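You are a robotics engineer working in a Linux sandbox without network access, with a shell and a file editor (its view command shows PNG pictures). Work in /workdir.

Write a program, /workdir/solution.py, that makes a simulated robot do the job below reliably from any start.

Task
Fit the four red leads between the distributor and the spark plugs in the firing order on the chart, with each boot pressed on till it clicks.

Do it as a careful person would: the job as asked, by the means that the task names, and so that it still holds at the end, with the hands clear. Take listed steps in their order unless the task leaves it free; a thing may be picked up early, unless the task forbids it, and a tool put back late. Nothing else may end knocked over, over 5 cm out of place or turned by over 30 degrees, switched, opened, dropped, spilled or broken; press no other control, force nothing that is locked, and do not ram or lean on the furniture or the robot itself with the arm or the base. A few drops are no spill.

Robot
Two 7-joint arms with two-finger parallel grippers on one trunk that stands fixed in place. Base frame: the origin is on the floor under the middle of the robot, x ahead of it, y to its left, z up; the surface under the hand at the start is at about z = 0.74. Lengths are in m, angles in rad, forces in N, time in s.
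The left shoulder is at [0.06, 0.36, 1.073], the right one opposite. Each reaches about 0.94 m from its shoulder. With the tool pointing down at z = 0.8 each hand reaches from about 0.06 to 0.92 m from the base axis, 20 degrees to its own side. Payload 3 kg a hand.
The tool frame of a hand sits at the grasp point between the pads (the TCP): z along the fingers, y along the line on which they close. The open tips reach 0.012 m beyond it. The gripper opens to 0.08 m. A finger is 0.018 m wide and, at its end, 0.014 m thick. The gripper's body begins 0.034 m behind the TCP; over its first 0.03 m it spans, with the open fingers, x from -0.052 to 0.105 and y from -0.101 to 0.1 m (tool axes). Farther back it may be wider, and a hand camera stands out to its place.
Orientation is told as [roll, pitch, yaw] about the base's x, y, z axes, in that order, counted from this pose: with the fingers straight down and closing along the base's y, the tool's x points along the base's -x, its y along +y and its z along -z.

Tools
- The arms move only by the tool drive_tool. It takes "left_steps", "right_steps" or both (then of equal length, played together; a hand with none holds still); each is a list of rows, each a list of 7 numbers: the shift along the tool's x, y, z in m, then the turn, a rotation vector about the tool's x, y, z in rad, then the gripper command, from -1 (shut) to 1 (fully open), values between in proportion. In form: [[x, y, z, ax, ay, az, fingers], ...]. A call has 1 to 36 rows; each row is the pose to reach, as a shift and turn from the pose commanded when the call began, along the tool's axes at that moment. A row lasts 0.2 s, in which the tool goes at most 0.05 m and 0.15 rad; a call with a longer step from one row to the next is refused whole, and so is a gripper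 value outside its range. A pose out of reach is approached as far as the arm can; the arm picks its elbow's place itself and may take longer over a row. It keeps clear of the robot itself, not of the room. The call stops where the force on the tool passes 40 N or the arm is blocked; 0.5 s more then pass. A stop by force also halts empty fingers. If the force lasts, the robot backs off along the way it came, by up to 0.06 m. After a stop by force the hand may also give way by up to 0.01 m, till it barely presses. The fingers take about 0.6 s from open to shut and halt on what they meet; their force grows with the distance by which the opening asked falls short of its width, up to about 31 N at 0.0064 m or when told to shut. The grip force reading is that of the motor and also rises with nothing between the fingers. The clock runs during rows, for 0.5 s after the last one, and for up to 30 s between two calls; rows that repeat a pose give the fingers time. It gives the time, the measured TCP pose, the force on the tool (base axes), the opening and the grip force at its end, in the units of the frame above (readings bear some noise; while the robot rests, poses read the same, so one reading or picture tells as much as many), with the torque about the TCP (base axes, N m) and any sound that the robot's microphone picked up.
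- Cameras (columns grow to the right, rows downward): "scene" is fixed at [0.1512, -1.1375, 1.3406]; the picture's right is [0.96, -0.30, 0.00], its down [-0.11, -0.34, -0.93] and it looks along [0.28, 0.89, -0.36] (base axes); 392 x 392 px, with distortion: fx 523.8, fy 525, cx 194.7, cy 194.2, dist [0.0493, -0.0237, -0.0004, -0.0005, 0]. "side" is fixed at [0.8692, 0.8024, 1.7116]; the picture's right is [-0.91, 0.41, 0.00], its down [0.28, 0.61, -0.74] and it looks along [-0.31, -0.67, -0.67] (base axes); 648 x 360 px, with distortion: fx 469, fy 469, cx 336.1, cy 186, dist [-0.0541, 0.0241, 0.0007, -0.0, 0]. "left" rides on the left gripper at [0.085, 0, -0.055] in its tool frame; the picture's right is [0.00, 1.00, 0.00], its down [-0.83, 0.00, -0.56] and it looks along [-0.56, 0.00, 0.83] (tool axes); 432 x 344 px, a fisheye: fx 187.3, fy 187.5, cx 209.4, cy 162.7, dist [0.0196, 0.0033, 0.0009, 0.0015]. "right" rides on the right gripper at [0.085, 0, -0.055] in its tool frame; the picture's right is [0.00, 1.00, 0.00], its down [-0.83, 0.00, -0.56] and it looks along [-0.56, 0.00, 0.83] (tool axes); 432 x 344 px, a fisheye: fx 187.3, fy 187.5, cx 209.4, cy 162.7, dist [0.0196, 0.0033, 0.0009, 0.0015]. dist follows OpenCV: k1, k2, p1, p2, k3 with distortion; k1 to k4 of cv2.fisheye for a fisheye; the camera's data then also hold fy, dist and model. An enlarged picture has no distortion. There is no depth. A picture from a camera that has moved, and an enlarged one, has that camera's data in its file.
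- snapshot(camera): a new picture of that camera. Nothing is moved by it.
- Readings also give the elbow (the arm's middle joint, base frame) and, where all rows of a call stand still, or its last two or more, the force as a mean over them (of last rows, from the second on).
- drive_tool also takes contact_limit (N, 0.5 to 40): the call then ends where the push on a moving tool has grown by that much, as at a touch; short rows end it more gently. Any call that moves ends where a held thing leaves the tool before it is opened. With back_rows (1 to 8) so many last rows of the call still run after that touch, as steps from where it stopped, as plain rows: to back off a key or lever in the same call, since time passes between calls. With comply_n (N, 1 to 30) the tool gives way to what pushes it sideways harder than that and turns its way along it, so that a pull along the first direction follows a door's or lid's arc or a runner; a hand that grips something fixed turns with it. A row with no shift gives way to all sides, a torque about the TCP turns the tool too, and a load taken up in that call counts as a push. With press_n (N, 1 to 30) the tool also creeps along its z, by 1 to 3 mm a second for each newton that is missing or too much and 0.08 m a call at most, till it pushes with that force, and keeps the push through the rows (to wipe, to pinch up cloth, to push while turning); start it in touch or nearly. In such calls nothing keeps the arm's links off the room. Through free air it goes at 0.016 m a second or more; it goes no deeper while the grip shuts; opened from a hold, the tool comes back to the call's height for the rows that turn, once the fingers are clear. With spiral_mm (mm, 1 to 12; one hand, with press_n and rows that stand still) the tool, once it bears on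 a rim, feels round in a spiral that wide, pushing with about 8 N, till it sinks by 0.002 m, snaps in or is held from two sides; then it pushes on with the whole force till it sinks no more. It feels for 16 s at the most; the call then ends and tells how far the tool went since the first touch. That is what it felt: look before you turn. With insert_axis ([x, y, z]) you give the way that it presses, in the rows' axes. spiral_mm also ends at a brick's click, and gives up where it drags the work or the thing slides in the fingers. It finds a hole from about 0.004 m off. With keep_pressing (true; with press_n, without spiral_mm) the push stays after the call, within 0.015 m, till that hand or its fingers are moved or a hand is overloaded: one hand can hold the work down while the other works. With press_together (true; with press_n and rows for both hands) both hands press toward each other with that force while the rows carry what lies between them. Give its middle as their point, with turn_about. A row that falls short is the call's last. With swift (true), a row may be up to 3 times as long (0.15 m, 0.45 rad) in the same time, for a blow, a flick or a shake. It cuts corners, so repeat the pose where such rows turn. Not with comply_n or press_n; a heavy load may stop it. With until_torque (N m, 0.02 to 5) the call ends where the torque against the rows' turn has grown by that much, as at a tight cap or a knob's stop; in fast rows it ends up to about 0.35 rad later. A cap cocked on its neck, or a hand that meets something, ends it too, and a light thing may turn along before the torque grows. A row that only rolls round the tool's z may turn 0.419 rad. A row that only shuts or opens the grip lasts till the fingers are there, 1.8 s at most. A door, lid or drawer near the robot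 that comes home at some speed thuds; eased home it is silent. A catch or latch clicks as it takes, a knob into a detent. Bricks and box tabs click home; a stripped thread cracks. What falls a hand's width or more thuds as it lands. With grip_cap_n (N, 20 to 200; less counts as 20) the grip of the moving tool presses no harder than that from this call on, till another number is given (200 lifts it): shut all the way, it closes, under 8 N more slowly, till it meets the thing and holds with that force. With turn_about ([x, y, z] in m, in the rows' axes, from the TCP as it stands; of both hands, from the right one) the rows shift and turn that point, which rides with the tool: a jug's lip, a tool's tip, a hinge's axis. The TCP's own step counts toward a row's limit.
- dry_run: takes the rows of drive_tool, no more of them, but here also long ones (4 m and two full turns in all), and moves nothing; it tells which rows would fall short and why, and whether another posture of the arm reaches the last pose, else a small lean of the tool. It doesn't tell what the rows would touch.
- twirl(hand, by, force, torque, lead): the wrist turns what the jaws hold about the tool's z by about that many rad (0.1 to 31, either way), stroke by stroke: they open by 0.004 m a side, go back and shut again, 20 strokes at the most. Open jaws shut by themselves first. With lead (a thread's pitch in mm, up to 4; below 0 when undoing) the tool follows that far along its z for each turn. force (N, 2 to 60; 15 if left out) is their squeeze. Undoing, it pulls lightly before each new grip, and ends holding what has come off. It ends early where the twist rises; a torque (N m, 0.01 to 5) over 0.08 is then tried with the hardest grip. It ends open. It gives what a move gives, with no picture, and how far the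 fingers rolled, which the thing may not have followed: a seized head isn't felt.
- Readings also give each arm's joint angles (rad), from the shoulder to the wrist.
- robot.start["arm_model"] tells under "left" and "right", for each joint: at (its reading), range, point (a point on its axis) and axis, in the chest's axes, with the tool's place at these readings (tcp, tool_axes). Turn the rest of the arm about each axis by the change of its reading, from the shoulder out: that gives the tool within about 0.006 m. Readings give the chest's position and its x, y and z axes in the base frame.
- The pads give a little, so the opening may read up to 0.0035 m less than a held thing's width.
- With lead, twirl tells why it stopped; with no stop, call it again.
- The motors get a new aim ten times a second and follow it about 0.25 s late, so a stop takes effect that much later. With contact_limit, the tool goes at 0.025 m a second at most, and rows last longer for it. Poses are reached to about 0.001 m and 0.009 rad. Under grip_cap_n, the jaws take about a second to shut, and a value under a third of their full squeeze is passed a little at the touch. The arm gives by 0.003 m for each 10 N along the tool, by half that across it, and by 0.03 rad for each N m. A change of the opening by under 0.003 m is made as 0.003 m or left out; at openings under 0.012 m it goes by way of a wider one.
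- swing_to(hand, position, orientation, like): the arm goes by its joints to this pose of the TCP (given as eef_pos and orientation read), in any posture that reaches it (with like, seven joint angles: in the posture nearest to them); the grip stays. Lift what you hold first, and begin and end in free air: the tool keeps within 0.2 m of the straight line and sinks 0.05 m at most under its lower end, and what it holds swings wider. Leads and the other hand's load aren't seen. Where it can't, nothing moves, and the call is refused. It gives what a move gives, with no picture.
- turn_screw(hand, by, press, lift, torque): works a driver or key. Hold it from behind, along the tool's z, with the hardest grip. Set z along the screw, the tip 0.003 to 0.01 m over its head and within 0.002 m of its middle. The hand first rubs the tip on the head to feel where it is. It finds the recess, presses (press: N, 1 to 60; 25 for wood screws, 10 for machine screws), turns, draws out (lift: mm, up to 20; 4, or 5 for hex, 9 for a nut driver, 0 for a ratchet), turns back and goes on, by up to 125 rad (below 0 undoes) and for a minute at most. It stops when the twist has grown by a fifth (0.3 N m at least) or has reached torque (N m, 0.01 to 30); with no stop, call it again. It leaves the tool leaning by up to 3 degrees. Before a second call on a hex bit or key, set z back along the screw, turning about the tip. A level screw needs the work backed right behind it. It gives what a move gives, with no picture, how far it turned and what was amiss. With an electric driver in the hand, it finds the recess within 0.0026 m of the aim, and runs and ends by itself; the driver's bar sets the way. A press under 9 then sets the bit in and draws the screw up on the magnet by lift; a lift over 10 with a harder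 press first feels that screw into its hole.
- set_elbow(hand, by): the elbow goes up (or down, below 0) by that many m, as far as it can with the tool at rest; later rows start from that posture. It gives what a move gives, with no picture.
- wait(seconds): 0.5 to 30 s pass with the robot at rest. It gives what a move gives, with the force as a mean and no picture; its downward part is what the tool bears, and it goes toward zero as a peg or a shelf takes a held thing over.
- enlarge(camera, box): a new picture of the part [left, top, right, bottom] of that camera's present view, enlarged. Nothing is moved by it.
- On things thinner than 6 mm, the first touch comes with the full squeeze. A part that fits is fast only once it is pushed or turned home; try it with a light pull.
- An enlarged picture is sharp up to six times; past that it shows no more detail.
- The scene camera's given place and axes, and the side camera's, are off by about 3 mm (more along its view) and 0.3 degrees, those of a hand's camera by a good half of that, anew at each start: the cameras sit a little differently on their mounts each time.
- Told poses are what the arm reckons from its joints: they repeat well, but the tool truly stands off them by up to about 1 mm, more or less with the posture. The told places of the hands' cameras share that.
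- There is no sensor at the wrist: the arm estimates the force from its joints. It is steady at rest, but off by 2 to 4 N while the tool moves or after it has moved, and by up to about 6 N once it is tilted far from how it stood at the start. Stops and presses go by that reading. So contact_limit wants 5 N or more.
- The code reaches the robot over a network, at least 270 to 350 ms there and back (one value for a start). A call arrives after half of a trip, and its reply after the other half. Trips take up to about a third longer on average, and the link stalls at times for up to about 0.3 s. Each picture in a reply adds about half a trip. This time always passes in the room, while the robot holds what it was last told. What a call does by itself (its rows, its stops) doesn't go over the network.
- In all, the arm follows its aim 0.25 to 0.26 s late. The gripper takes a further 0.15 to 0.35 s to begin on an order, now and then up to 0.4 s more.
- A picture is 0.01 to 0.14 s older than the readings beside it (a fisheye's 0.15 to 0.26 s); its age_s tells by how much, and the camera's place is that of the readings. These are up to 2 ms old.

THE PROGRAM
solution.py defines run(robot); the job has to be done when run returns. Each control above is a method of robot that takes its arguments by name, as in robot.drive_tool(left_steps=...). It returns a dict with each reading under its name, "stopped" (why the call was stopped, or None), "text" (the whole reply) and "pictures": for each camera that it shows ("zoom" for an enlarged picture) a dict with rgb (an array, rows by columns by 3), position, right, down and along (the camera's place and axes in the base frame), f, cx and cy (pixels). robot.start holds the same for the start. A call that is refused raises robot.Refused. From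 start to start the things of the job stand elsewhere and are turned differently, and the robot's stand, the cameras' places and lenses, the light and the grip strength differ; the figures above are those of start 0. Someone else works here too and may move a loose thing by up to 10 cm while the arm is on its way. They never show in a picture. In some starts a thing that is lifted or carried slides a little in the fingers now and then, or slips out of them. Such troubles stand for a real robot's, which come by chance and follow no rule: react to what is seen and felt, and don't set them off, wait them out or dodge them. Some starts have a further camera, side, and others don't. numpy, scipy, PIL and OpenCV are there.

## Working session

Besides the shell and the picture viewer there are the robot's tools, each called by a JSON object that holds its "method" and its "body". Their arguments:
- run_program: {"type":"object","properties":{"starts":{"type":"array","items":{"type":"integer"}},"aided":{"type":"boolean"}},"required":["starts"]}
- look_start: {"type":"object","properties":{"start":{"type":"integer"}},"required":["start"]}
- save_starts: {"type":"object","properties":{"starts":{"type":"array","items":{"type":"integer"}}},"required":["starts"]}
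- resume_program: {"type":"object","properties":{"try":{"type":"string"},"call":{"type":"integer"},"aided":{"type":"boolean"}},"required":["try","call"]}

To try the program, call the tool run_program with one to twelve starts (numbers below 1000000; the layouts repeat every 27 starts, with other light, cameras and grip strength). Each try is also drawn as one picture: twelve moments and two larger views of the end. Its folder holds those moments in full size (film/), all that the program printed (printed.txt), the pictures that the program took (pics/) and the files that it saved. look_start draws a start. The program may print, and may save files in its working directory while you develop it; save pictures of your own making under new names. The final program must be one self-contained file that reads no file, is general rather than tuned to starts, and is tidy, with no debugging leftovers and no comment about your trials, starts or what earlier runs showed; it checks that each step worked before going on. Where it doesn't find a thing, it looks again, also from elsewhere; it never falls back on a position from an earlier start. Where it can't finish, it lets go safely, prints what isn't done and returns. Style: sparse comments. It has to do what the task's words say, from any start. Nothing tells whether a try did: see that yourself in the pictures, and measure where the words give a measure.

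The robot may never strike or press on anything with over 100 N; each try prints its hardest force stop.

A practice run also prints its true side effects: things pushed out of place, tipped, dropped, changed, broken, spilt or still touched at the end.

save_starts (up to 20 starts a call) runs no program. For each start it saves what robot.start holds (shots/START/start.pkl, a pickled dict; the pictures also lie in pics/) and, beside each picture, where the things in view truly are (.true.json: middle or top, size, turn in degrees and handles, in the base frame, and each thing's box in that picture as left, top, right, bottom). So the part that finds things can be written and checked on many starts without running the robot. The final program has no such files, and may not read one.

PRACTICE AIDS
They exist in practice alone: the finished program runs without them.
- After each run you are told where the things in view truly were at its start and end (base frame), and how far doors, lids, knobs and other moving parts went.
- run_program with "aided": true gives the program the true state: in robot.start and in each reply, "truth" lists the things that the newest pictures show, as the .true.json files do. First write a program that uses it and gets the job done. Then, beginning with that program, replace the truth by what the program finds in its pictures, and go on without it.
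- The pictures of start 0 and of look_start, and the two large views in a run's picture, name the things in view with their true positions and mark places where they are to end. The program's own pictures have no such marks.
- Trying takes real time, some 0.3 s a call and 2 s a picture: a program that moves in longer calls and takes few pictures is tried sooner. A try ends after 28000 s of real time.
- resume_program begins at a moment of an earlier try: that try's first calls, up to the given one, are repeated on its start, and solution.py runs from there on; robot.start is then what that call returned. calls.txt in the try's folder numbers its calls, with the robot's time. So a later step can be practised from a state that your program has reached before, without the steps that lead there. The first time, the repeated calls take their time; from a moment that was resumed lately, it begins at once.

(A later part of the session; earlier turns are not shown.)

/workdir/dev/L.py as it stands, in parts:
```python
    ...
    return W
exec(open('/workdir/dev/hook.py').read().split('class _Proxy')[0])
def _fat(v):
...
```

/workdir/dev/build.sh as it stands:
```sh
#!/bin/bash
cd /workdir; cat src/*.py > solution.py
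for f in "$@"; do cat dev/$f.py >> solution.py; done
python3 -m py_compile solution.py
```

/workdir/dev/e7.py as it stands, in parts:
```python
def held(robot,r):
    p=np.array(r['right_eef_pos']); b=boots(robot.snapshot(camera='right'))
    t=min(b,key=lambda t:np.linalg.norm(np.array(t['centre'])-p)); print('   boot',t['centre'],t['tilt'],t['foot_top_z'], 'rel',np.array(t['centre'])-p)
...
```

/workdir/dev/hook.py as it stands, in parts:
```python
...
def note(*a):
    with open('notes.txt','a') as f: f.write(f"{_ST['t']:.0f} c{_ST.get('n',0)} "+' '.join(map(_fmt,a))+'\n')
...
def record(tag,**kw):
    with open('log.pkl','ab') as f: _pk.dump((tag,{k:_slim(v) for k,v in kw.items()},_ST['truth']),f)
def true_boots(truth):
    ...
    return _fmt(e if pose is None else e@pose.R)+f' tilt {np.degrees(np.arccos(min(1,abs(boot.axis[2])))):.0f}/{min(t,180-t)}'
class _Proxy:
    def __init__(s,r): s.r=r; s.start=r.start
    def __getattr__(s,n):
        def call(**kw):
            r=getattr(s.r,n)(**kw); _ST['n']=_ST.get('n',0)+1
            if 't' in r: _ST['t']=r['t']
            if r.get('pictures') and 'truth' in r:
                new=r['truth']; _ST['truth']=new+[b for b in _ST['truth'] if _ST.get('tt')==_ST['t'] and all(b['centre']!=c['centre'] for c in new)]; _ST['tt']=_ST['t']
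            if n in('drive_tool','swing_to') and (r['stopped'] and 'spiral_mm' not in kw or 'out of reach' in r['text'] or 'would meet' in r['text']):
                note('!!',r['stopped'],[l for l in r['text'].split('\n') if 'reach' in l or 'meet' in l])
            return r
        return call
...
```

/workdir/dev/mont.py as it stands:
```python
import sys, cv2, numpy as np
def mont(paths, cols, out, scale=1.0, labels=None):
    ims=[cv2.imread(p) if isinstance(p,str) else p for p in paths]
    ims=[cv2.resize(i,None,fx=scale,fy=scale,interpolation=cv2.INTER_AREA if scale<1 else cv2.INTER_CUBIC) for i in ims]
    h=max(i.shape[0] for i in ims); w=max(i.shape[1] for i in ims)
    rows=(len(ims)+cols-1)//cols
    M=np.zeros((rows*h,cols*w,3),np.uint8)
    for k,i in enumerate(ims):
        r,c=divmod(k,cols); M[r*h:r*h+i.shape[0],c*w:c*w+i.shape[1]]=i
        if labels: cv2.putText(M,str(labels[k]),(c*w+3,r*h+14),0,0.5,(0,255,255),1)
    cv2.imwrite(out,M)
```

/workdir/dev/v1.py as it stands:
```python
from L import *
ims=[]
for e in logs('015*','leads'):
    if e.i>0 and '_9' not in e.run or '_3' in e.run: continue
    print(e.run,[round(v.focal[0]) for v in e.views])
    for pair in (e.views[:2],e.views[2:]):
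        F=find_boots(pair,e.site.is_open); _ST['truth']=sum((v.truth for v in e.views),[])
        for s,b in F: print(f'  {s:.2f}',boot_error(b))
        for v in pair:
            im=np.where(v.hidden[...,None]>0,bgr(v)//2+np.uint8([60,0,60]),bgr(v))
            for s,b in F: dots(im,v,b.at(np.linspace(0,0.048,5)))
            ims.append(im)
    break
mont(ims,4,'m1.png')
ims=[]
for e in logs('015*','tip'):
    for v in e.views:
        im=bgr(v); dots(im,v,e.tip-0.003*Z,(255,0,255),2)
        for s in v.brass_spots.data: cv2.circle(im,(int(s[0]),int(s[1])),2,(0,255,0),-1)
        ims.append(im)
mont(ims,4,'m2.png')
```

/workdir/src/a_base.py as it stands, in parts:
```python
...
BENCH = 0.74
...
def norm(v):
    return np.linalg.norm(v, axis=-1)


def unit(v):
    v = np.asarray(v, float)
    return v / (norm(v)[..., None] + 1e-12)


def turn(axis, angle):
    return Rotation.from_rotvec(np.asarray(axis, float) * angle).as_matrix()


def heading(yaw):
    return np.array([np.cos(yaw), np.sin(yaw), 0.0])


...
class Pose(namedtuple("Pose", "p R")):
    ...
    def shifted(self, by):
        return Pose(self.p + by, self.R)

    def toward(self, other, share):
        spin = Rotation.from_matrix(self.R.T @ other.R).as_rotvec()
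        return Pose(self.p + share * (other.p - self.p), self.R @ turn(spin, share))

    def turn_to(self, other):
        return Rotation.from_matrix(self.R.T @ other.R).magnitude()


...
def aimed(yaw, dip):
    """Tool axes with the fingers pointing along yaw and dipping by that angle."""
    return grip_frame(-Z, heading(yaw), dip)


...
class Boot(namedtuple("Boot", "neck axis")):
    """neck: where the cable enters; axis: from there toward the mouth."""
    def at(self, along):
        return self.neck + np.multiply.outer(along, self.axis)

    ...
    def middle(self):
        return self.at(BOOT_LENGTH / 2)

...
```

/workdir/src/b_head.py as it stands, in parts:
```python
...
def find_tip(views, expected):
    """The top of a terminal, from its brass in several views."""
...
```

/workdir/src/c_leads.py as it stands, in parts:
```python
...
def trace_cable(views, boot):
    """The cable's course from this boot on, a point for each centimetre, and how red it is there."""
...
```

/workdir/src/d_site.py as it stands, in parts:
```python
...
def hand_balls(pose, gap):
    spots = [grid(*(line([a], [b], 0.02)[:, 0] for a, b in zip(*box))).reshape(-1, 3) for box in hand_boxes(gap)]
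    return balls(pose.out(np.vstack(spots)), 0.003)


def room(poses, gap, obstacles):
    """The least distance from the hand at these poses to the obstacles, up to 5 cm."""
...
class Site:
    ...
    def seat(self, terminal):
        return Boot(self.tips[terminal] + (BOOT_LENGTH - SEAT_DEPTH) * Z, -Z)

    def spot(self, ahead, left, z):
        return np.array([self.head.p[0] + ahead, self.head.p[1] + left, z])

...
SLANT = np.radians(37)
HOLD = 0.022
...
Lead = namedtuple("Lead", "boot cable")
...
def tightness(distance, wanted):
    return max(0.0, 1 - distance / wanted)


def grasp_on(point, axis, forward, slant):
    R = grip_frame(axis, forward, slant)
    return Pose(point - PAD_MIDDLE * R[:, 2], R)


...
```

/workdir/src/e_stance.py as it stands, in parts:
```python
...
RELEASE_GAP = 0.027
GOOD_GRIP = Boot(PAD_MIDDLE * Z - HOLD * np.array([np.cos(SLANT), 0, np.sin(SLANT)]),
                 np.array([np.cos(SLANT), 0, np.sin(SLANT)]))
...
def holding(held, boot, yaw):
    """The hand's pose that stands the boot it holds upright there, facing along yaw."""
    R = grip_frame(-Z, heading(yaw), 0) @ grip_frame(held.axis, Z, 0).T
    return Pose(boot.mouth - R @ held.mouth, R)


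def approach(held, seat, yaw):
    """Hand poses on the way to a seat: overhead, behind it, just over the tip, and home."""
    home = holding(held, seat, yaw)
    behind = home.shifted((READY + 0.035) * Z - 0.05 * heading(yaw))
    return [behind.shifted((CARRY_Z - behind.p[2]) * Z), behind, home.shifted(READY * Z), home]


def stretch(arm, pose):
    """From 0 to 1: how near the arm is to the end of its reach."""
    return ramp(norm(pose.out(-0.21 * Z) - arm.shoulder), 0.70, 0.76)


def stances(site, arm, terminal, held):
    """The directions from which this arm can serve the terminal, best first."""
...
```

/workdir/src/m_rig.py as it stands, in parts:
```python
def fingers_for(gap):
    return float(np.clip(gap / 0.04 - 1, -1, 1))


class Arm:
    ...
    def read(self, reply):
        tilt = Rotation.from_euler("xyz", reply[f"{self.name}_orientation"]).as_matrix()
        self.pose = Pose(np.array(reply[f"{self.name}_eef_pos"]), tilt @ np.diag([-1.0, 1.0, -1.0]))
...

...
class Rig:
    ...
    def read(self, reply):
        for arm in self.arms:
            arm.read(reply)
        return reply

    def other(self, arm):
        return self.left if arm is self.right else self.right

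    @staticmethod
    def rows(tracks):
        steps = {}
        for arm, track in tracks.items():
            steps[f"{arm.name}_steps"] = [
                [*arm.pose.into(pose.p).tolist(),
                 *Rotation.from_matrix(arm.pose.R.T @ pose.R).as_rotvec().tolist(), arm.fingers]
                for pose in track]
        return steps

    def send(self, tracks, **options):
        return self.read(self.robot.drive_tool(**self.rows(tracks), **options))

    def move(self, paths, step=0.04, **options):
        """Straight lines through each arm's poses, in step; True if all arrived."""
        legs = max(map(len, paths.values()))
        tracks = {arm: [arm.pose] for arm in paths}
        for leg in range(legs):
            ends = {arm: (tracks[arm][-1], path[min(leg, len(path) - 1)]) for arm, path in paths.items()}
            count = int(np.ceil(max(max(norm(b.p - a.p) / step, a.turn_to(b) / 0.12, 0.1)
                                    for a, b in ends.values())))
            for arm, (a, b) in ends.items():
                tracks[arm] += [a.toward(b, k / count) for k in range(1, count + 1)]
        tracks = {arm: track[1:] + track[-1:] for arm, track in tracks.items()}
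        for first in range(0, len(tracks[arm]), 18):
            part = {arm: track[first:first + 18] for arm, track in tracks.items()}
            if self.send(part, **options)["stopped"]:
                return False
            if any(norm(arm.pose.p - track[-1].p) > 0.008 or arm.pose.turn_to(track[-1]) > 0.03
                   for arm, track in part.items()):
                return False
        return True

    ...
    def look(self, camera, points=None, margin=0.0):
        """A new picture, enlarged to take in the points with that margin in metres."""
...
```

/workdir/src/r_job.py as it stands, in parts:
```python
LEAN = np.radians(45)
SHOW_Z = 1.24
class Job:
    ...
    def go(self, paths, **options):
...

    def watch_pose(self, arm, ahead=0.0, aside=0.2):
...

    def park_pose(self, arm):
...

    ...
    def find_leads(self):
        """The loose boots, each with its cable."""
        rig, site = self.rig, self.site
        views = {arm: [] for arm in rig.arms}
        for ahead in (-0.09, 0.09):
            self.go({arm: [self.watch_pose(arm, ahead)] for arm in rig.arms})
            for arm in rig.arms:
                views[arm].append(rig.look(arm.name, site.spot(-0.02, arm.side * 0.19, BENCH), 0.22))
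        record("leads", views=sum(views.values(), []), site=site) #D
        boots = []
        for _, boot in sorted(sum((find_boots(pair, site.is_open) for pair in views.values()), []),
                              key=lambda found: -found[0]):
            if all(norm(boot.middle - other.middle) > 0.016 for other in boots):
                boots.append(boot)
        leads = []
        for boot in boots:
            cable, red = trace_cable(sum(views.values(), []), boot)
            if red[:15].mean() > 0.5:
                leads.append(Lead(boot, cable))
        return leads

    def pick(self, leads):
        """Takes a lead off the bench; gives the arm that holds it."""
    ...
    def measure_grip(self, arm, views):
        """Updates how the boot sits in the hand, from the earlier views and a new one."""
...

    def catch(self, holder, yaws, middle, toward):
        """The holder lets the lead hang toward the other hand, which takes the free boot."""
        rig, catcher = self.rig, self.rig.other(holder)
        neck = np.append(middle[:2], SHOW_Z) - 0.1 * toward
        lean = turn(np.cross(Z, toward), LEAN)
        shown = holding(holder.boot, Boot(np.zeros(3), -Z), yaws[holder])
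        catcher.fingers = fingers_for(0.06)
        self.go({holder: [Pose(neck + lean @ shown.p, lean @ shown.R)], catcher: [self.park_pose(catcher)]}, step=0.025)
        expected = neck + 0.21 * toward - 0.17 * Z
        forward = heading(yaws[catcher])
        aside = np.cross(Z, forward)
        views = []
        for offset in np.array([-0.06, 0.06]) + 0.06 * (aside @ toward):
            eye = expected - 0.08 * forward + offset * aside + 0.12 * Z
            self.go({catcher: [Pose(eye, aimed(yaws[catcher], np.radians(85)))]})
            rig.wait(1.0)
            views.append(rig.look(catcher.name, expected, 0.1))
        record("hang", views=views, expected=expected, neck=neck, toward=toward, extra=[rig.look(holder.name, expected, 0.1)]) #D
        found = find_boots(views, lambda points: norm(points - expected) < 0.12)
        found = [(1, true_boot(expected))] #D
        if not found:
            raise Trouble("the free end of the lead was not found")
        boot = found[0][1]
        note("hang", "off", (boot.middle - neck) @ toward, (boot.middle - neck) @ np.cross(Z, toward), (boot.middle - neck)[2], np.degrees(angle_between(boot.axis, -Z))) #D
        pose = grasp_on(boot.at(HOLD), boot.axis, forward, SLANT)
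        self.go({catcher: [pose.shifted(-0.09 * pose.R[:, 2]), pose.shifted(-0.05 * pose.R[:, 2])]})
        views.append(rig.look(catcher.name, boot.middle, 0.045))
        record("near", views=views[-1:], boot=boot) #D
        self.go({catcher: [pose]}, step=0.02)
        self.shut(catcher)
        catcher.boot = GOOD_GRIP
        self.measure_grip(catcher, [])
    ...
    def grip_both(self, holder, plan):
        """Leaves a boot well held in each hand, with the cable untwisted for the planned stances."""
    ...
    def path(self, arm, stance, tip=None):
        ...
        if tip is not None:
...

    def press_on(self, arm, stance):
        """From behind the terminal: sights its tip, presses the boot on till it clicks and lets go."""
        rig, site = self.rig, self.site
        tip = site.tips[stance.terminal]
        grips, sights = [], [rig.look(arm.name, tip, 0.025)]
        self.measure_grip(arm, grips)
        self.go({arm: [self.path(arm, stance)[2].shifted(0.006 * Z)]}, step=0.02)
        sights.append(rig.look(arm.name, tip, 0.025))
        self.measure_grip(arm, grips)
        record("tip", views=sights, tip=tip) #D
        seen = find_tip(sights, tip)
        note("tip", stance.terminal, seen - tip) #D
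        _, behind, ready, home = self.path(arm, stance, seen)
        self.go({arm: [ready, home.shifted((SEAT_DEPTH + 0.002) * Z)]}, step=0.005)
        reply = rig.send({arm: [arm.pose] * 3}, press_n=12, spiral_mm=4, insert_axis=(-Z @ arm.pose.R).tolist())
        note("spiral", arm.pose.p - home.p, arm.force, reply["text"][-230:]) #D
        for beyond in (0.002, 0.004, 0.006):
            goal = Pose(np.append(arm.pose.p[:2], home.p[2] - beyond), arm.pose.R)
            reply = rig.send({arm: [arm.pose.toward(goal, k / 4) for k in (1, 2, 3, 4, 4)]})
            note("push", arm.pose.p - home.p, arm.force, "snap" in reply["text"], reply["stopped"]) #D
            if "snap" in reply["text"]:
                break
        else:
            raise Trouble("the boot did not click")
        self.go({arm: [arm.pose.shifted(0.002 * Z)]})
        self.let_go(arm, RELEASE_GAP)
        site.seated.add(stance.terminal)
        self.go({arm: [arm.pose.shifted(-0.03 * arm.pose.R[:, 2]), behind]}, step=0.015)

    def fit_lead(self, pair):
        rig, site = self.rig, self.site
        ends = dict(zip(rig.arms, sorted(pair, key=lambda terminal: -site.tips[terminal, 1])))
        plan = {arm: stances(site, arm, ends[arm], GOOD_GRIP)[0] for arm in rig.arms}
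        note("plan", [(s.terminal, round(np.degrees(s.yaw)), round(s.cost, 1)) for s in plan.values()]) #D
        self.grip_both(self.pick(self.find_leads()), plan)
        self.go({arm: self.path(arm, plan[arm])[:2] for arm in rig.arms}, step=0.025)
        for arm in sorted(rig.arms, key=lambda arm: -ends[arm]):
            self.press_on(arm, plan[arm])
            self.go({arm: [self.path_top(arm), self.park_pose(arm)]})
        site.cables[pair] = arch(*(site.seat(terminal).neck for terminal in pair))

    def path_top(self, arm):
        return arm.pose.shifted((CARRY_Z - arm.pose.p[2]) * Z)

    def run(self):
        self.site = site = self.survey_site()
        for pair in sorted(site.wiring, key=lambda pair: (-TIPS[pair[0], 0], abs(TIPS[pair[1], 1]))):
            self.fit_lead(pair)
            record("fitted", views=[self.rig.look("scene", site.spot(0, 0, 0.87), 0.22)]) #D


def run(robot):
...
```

View /workdir/dev/m1.png

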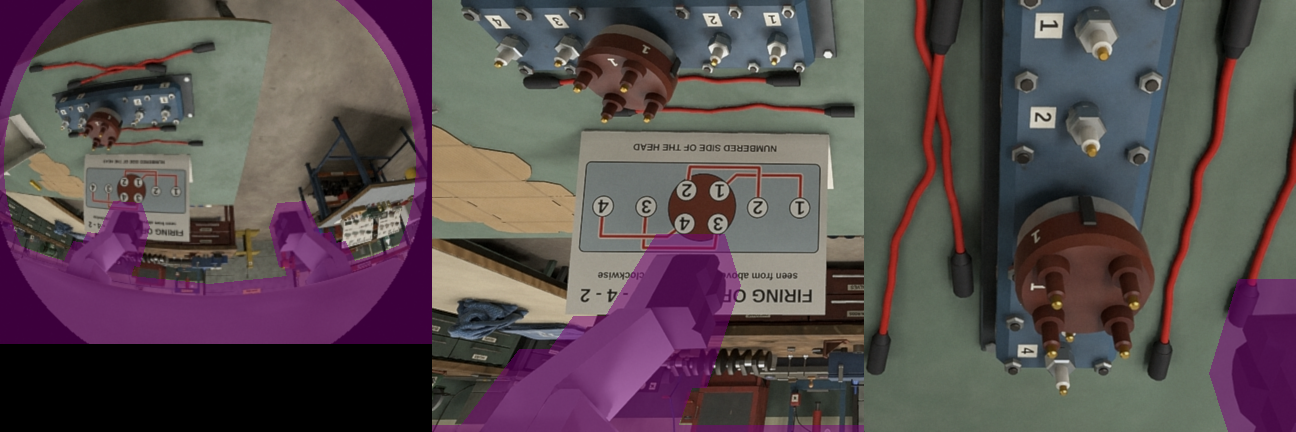

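View /workdir/dev/m2.png

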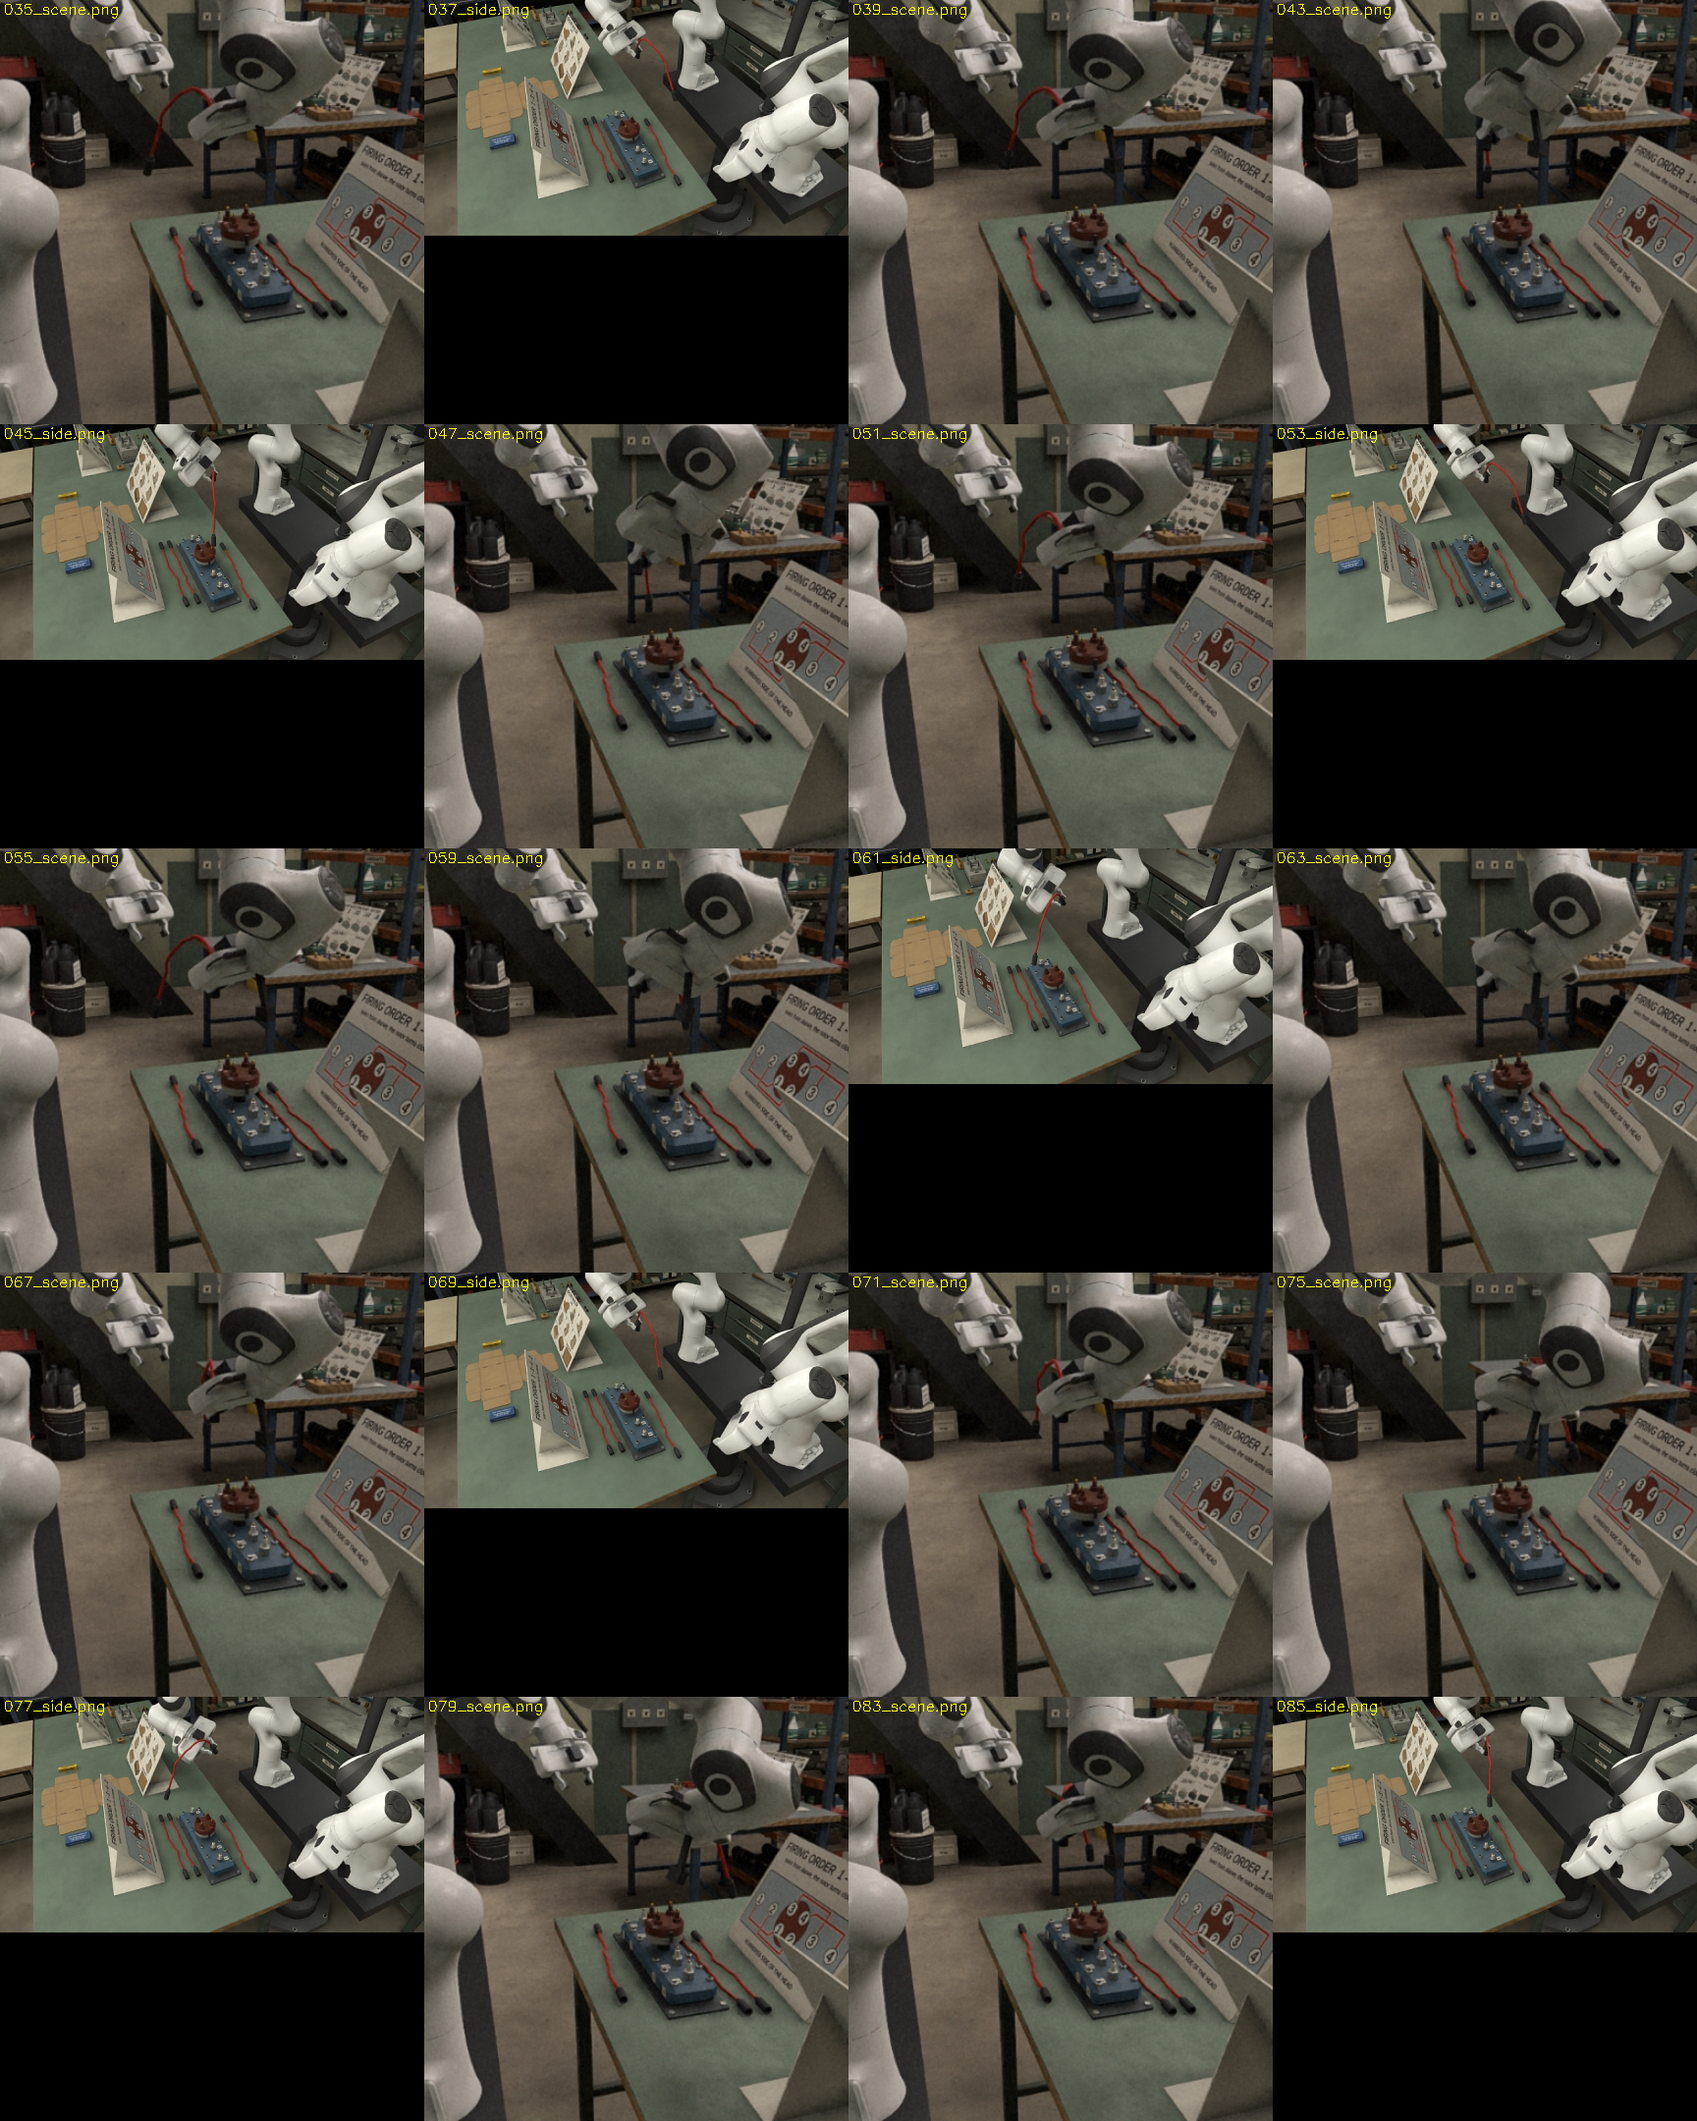

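```bash
cd /workdir/dev; rm m?.png; echo "__all__=[n for n in globals() if not n.startswith('__')]" >> L.py; python3 v1.py
```

```text
015_0 [311, 308, 314, 306]
  1.00 [-6.8 -4.9 -1.8] tilt 89/90
  0.99 [-6.3 -5.4 -4.1] tilt 89/90
  0.98 [-5.4 26.0 84.8] tilt 73/90
  0.93 [-5.8 -2.8 -15.3] tilt 82/90
  0.92 [-2.4 -9.2 -20.4] tilt 50/90
  0.88 [-6.1 -5.8 -15.3] tilt 68/90
  0.85 [6.1 -6.1 9.8] tilt 69/90
  0.83 [-2.8 -19.9 -26.7] tilt 21/90
  0.81 [-1.8 20.8 62.1] tilt 58/90
  0.79 [-10.5 -24.4 -33.3] tilt 17/90
  1.00 [0.1 6.5 -4.0] tilt 88/90
  0.96 [-1.0 5.7 -12.1] tilt 73/90
  0.92 [-0.0 2.3 -3.1] tilt 89/90
  0.90 [1.5 -7.6 73.2] tilt 83/90
  0.87 [-1.6 5.4 0.0] tilt 86/90
  0.87 [3.7 11.5 -20.6] tilt 47/90
  0.81 [-4.1 8.4 -22.0] tilt 61/90
  0.77 [-8.1 23.4 -26.1] tilt 30/90
  0.76 [1.8 13.9 -21.5] tilt 41/90
  0.63 [50.4 -21.8 83.5] tilt 50/90
```

View /workdir/dev/m1.png

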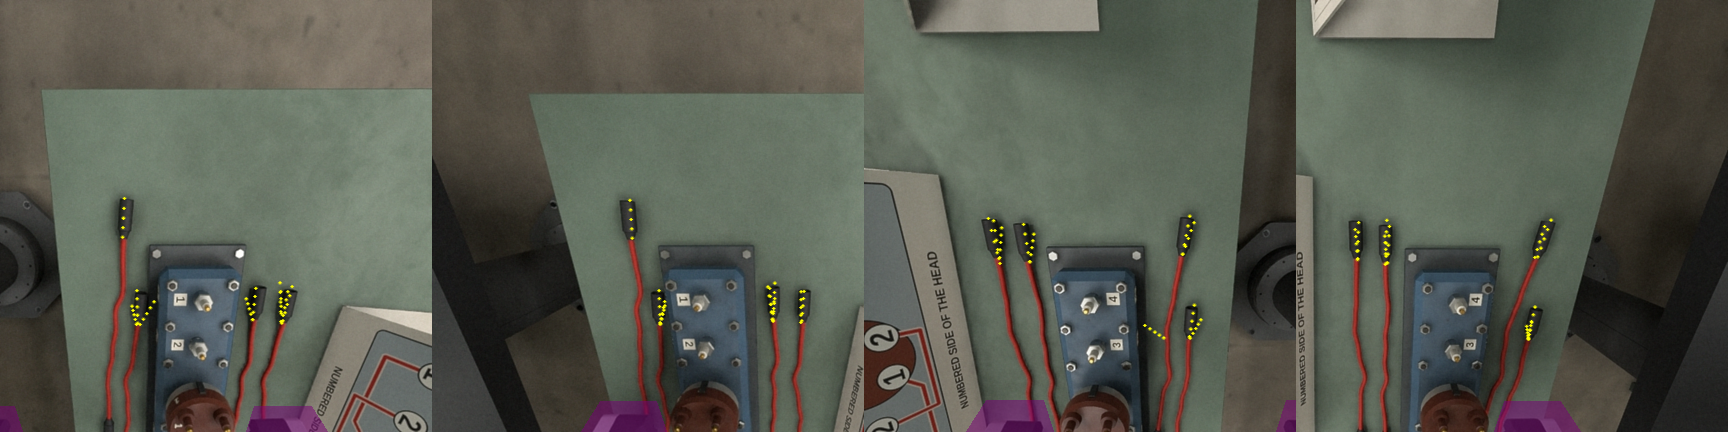

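View /workdir/dev/m2.png

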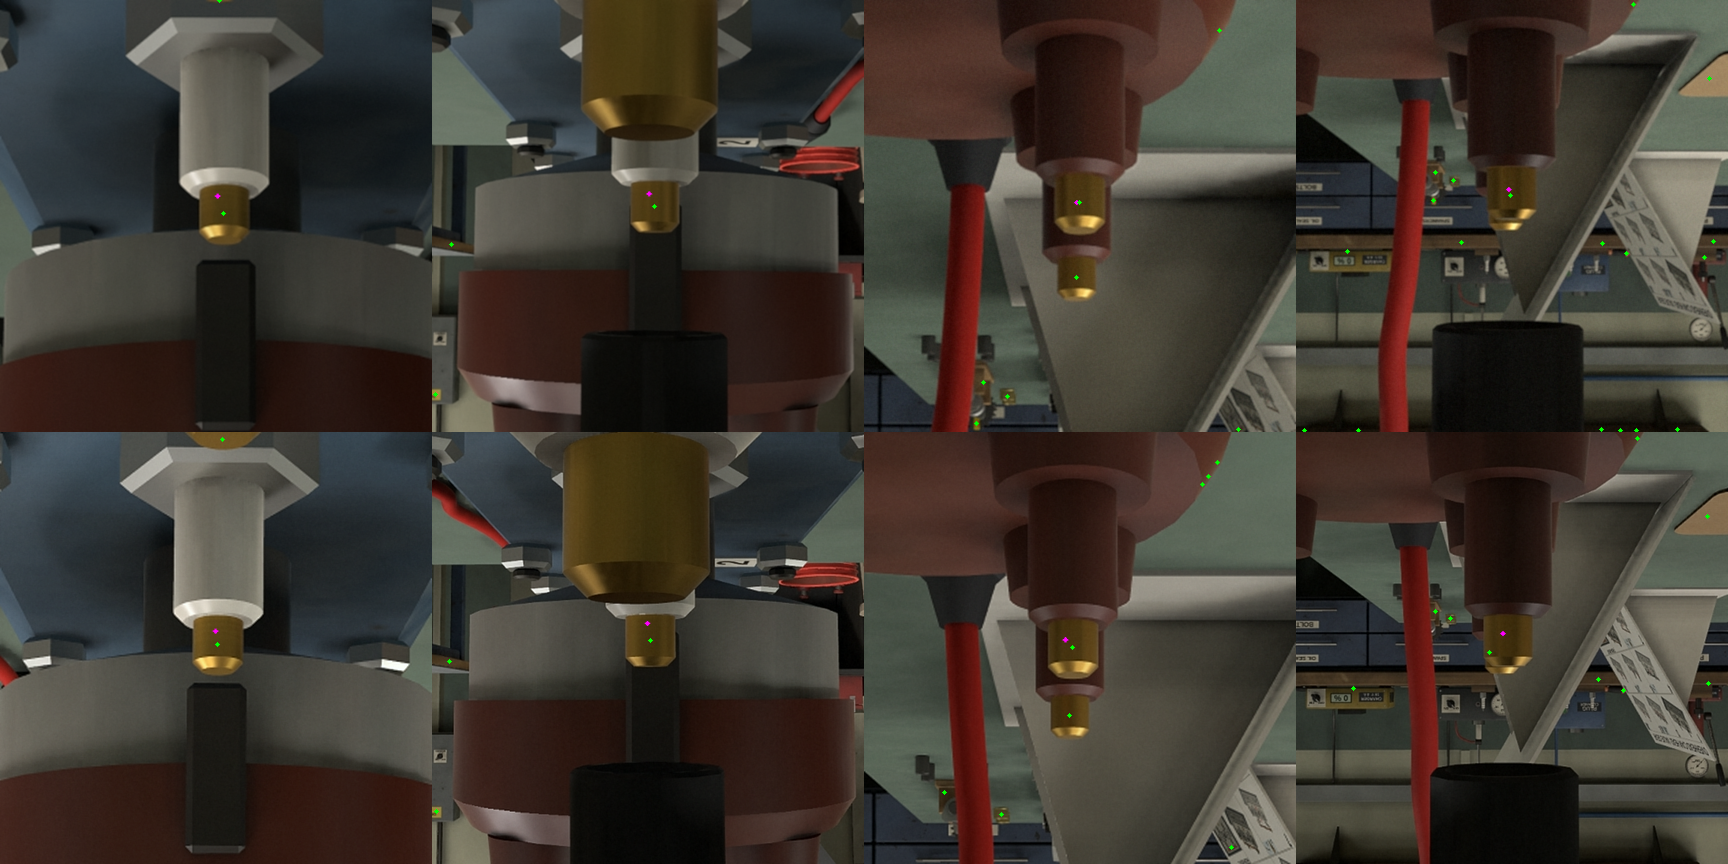

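```bash
cd /workdir; cat >> src/e_stance.py <<'E'
def stance_pairs(site, ends, held):
    """Stances for both arms that leave the hands room beside each other, best first."""
    first, second = ends
    pairs = []
    for one, two in product(*(stances(site, arm, ends[arm], held[arm])[:14] for arm in ends)):
        moving = approach(held[first], site.seat(one.terminal), one.yaw)
        waiting = approach(held[second], site.seat(two.terminal), two.yaw)
        apart = min(room(moving, RELEASE_GAP, hand_balls(waiting[1], 0.018)),
                    room(moving[:1], RELEASE_GAP, hand_balls(waiting[0], 0.018)))
        pairs.append((one.cost + two.cost + 3 * tightness(apart, 0.05), {first: one, second: two}))
    return [plan for _, plan in sorted(pairs, key=lambda pair: pair[0])]


E
python3 - <<'E'
p='/workdir/src/m_rig.py'; s=open(p).read()
a=s.index("    def move(self"); b=s.index("        for first in range(0")
s=s[:a]+'''    @staticmethod
    def tracks(paths, step, swing):
        tracks = {arm: [arm.pose] for arm in paths}
        for leg in range(max(map(len, paths.values()))):
            ends = {arm: (tracks[arm][-1], path[min(leg, len(path) - 1)]) for arm, path in paths.items()}
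            count = int(np.ceil(max(max(norm(b.p - a.p) / step, a.turn_to(b) / swing, 0.1)
                                    for a, b in ends.values())))
            for arm, (a, b) in ends.items():
                tracks[arm] += [a.toward(b, k / count) for k in range(1, count + 1)]
        return {arm: track[1:] for arm, track in tracks.items()}

    def can(self, paths):
        try:
            return "fall short" not in self.robot.dry_run(**self.rows(self.tracks(paths, 1, 1.5)))["text"]
        except self.robot.Refused:
            return False

    def move(self, paths, step=0.04, **options):
        """Straight lines through each arm's poses, in step; True if all arrived."""
        tracks = {arm: track + track[-1:] for arm, track in self.tracks(paths, step, 0.12).items()}
'''+s[b:].replace("len(tracks[arm]), 18","max(map(len, tracks.values())), 18")
open(p,'w').write(s)

p='/workdir/src/r_job.py'; s=open(p).read()
s=s.replace("""        for ahead in (-0.09, 0.09):
            self.go({arm: [self.watch_pose(arm, ahead)] for arm in rig.arms})
            for arm in rig.arms:
                views[arm].append(rig.look(arm.name, site.spot(-0.02, arm.side * 0.19, BENCH), 0.22))""",
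"""        for ahead, aside in ((-0.11, 0.22), (-0.02, 0.15), (0.11, 0.19)):
            self.go({arm: [self.watch_pose(arm, ahead, aside)] for arm in rig.arms})
            for arm in rig.arms:
                views[arm].append(rig.look(arm.name, site.spot(-0.01, arm.side * 0.19, BENCH), 0.21))""")
s=s.replace("""        boots = []
        for _, boot in sorted(sum(""","""        return true_leads(sum(views.values(), []), site) #D
        boots = []
        for _, boot in sorted(sum(""")
a=s.index("    def catch("); b=s.index("        record(\"hang\"")
s=s[:a]+'''    def catch_poses(self, holder, yaws, middle, toward):
        """The holder's pose, where the free boot will hang, and the other hand's poses to look at it."""
        neck = np.append(middle[:2], SHOW_Z) - 0.1 * toward
        lean = turn(np.cross(Z, toward), LEAN)
        shown = holding(holder.boot, Boot(np.zeros(3), -Z), yaws[holder])
        expected = Boot(neck + 0.187 * toward - 0.175 * Z, unit(0.28 * toward - Z))
        yaw = yaws[self.rig.other(holder)]
        aside = np.cross(Z, heading(yaw))
        eyes = [Pose(expected.middle - 0.08 * heading(yaw) + offset * aside + 0.12 * Z, aimed(yaw, np.radians(80)))
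                for offset in np.array([-0.06, 0.06]) + 0.06 * (aside @ toward)]
        return Pose(neck + lean @ shown.p, lean @ shown.R), expected, eyes

    def catch(self, holder, yaws, middle, toward):
        """The holder lets the lead hang toward the other hand, which takes the free boot."""
        rig, catcher = self.rig, self.rig.other(holder)
        for share in (1, 0.8, 0.6, 0.3, 0):
            eased = {arm: arm.inward + share * (yaw - arm.inward) for arm, yaw in yaws.items()}
            shown, expected, eyes = self.catch_poses(holder, eased, middle, toward)
            forward = heading(eased[catcher])
            poses = eyes + [grasp_on(expected.at(HOLD), expected.axis, forward, SLANT)]
            if (max(stretch(catcher, pose) for pose in poses) < 0.7
                    and rig.can({holder: [shown], catcher: [self.park_pose(catcher)] + poses})):
                break
        note("share", share) #D
        catcher.fingers = fingers_for(0.06)
        self.go({holder: [shown], catcher: [self.park_pose(catcher)]}, step=0.025)
        views = []
        for eye in eyes:
            self.go({catcher: [eye]})
            views.append(rig.look(catcher.name, expected.middle, 0.1))
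        expected = expected.middle
'''+s[b:]
s=s.replace("expected=expected, neck=neck, toward=toward,","expected=expected, toward=toward,")
s=s.replace("""(boot.middle - neck) @ toward, (boot.middle - neck) @ np.cross(Z, toward), (boot.middle - neck)[2],""","""boot.middle - expected,""")
a=s.index("        grips, sights = []"); b=s.index("        record(\"tip\"")
s=s[:a]+'''        _, behind, ready, _ = self.path(arm, stance)
        grips = []
        sights.append(rig.look(arm.name, tip, 0.025))
        self.measure_grip(arm, grips)
        self.go({arm: [ready.shifted(0.006 * Z)]}, step=0.02)
        sights.append(rig.look(arm.name, tip, 0.025)) #D
        self.measure_grip(arm, grips)
'''+s[b:]
s=s.replace("def press_on(self, arm, stance):","def press_on(self, arm, stance, sights):").replace("find_tip(sights, tip)","find_tip(sights[:3], tip)")
s=s.replace(""", reply["text"][-230:]) #D""",""", (reply["stopped"] or "")[29:70]) #D""")
a=s.index("    def fit_lead("); b=s.index("        site.cables[pair]")
s=s[:a]+'''    def fit_lead(self, pair):
        rig, site = self.rig, self.site
        ends = dict(zip(rig.arms, sorted(pair, key=lambda terminal: -site.tips[terminal, 1])))
        ends = dict(sorted(ends.items(), key=lambda end: -end[1]))
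        plan = stance_pairs(site, ends, dict.fromkeys(ends, GOOD_GRIP))[0]
        note("plan", *[f"{a.name[0]}{s.terminal}@{np.degrees(s.yaw):.0f}:{s.cost:.1f}" for a, s in plan.items()]) #D
        self.grip_both(self.pick(self.find_leads()), plan)
        for plan in stance_pairs(site, ends, {arm: arm.boot for arm in ends})[:30]:
            if rig.can({arm: self.path(arm, plan[arm])[:2] for arm in ends}):
                break
        note("plan", *[f"{a.name[0]}{s.terminal}@{np.degrees(s.yaw):.0f}:{s.cost:.1f}" for a, s in plan.items()]) #D
        sights = {arm: [] for arm in ends}
        self.go({arm: self.path(arm, plan[arm])[:1] for arm in ends}, step=0.025)
        for rise in (0.1, 0.05):
            self.go({arm: [self.path(arm, plan[arm])[1].shifted(rise * Z)] for arm in ends}, step=0.025)
            for arm in ends:
                sights[arm].append(rig.look(arm.name, site.tips[ends[arm]], 0.025))
        self.go({arm: self.path(arm, plan[arm])[1:2] for arm in ends}, step=0.025)
        for arm in ends:
            self.press_on(arm, plan[arm], sights[arm])
            self.go({arm: [self.path_top(arm), self.park_pose(arm)]})
'''+s[b:]
open(p,'w').write(s)
p='/workdir/dev/hook.py'; s=open(p).read()
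s=s.replace("class _Proxy:","""def true_leads(views,site):
    T={(b['name'],tuple(b['centre'])):b for v in views for b in v.truth}
    return [Lead(b,trace_cable(views,b)[0]) for b,m,t in true_boots(list(T.values())) if np.isfinite(b.axis).all() and m[2]<0.82]
class _Proxy:""").replace("s.start=r.start","s.start=r.start; s.Refused=r.Refused")
open(p,'w').write(s)
E
dev/build.sh hook
cat > dev/n.sh <<'E'
#!/bin/bash
# n.sh run pattern
for d in /workdir/runs/$1_start*; do echo "== $(basename $d) $(tail -n 1 $d/printed.txt | cut -c1-150)"; grep -E "${2:-.}" $d/notes.txt | cut -c1-${3:-200}; done
E
chmod +x dev/n.sh
```

```text
(no output)
```

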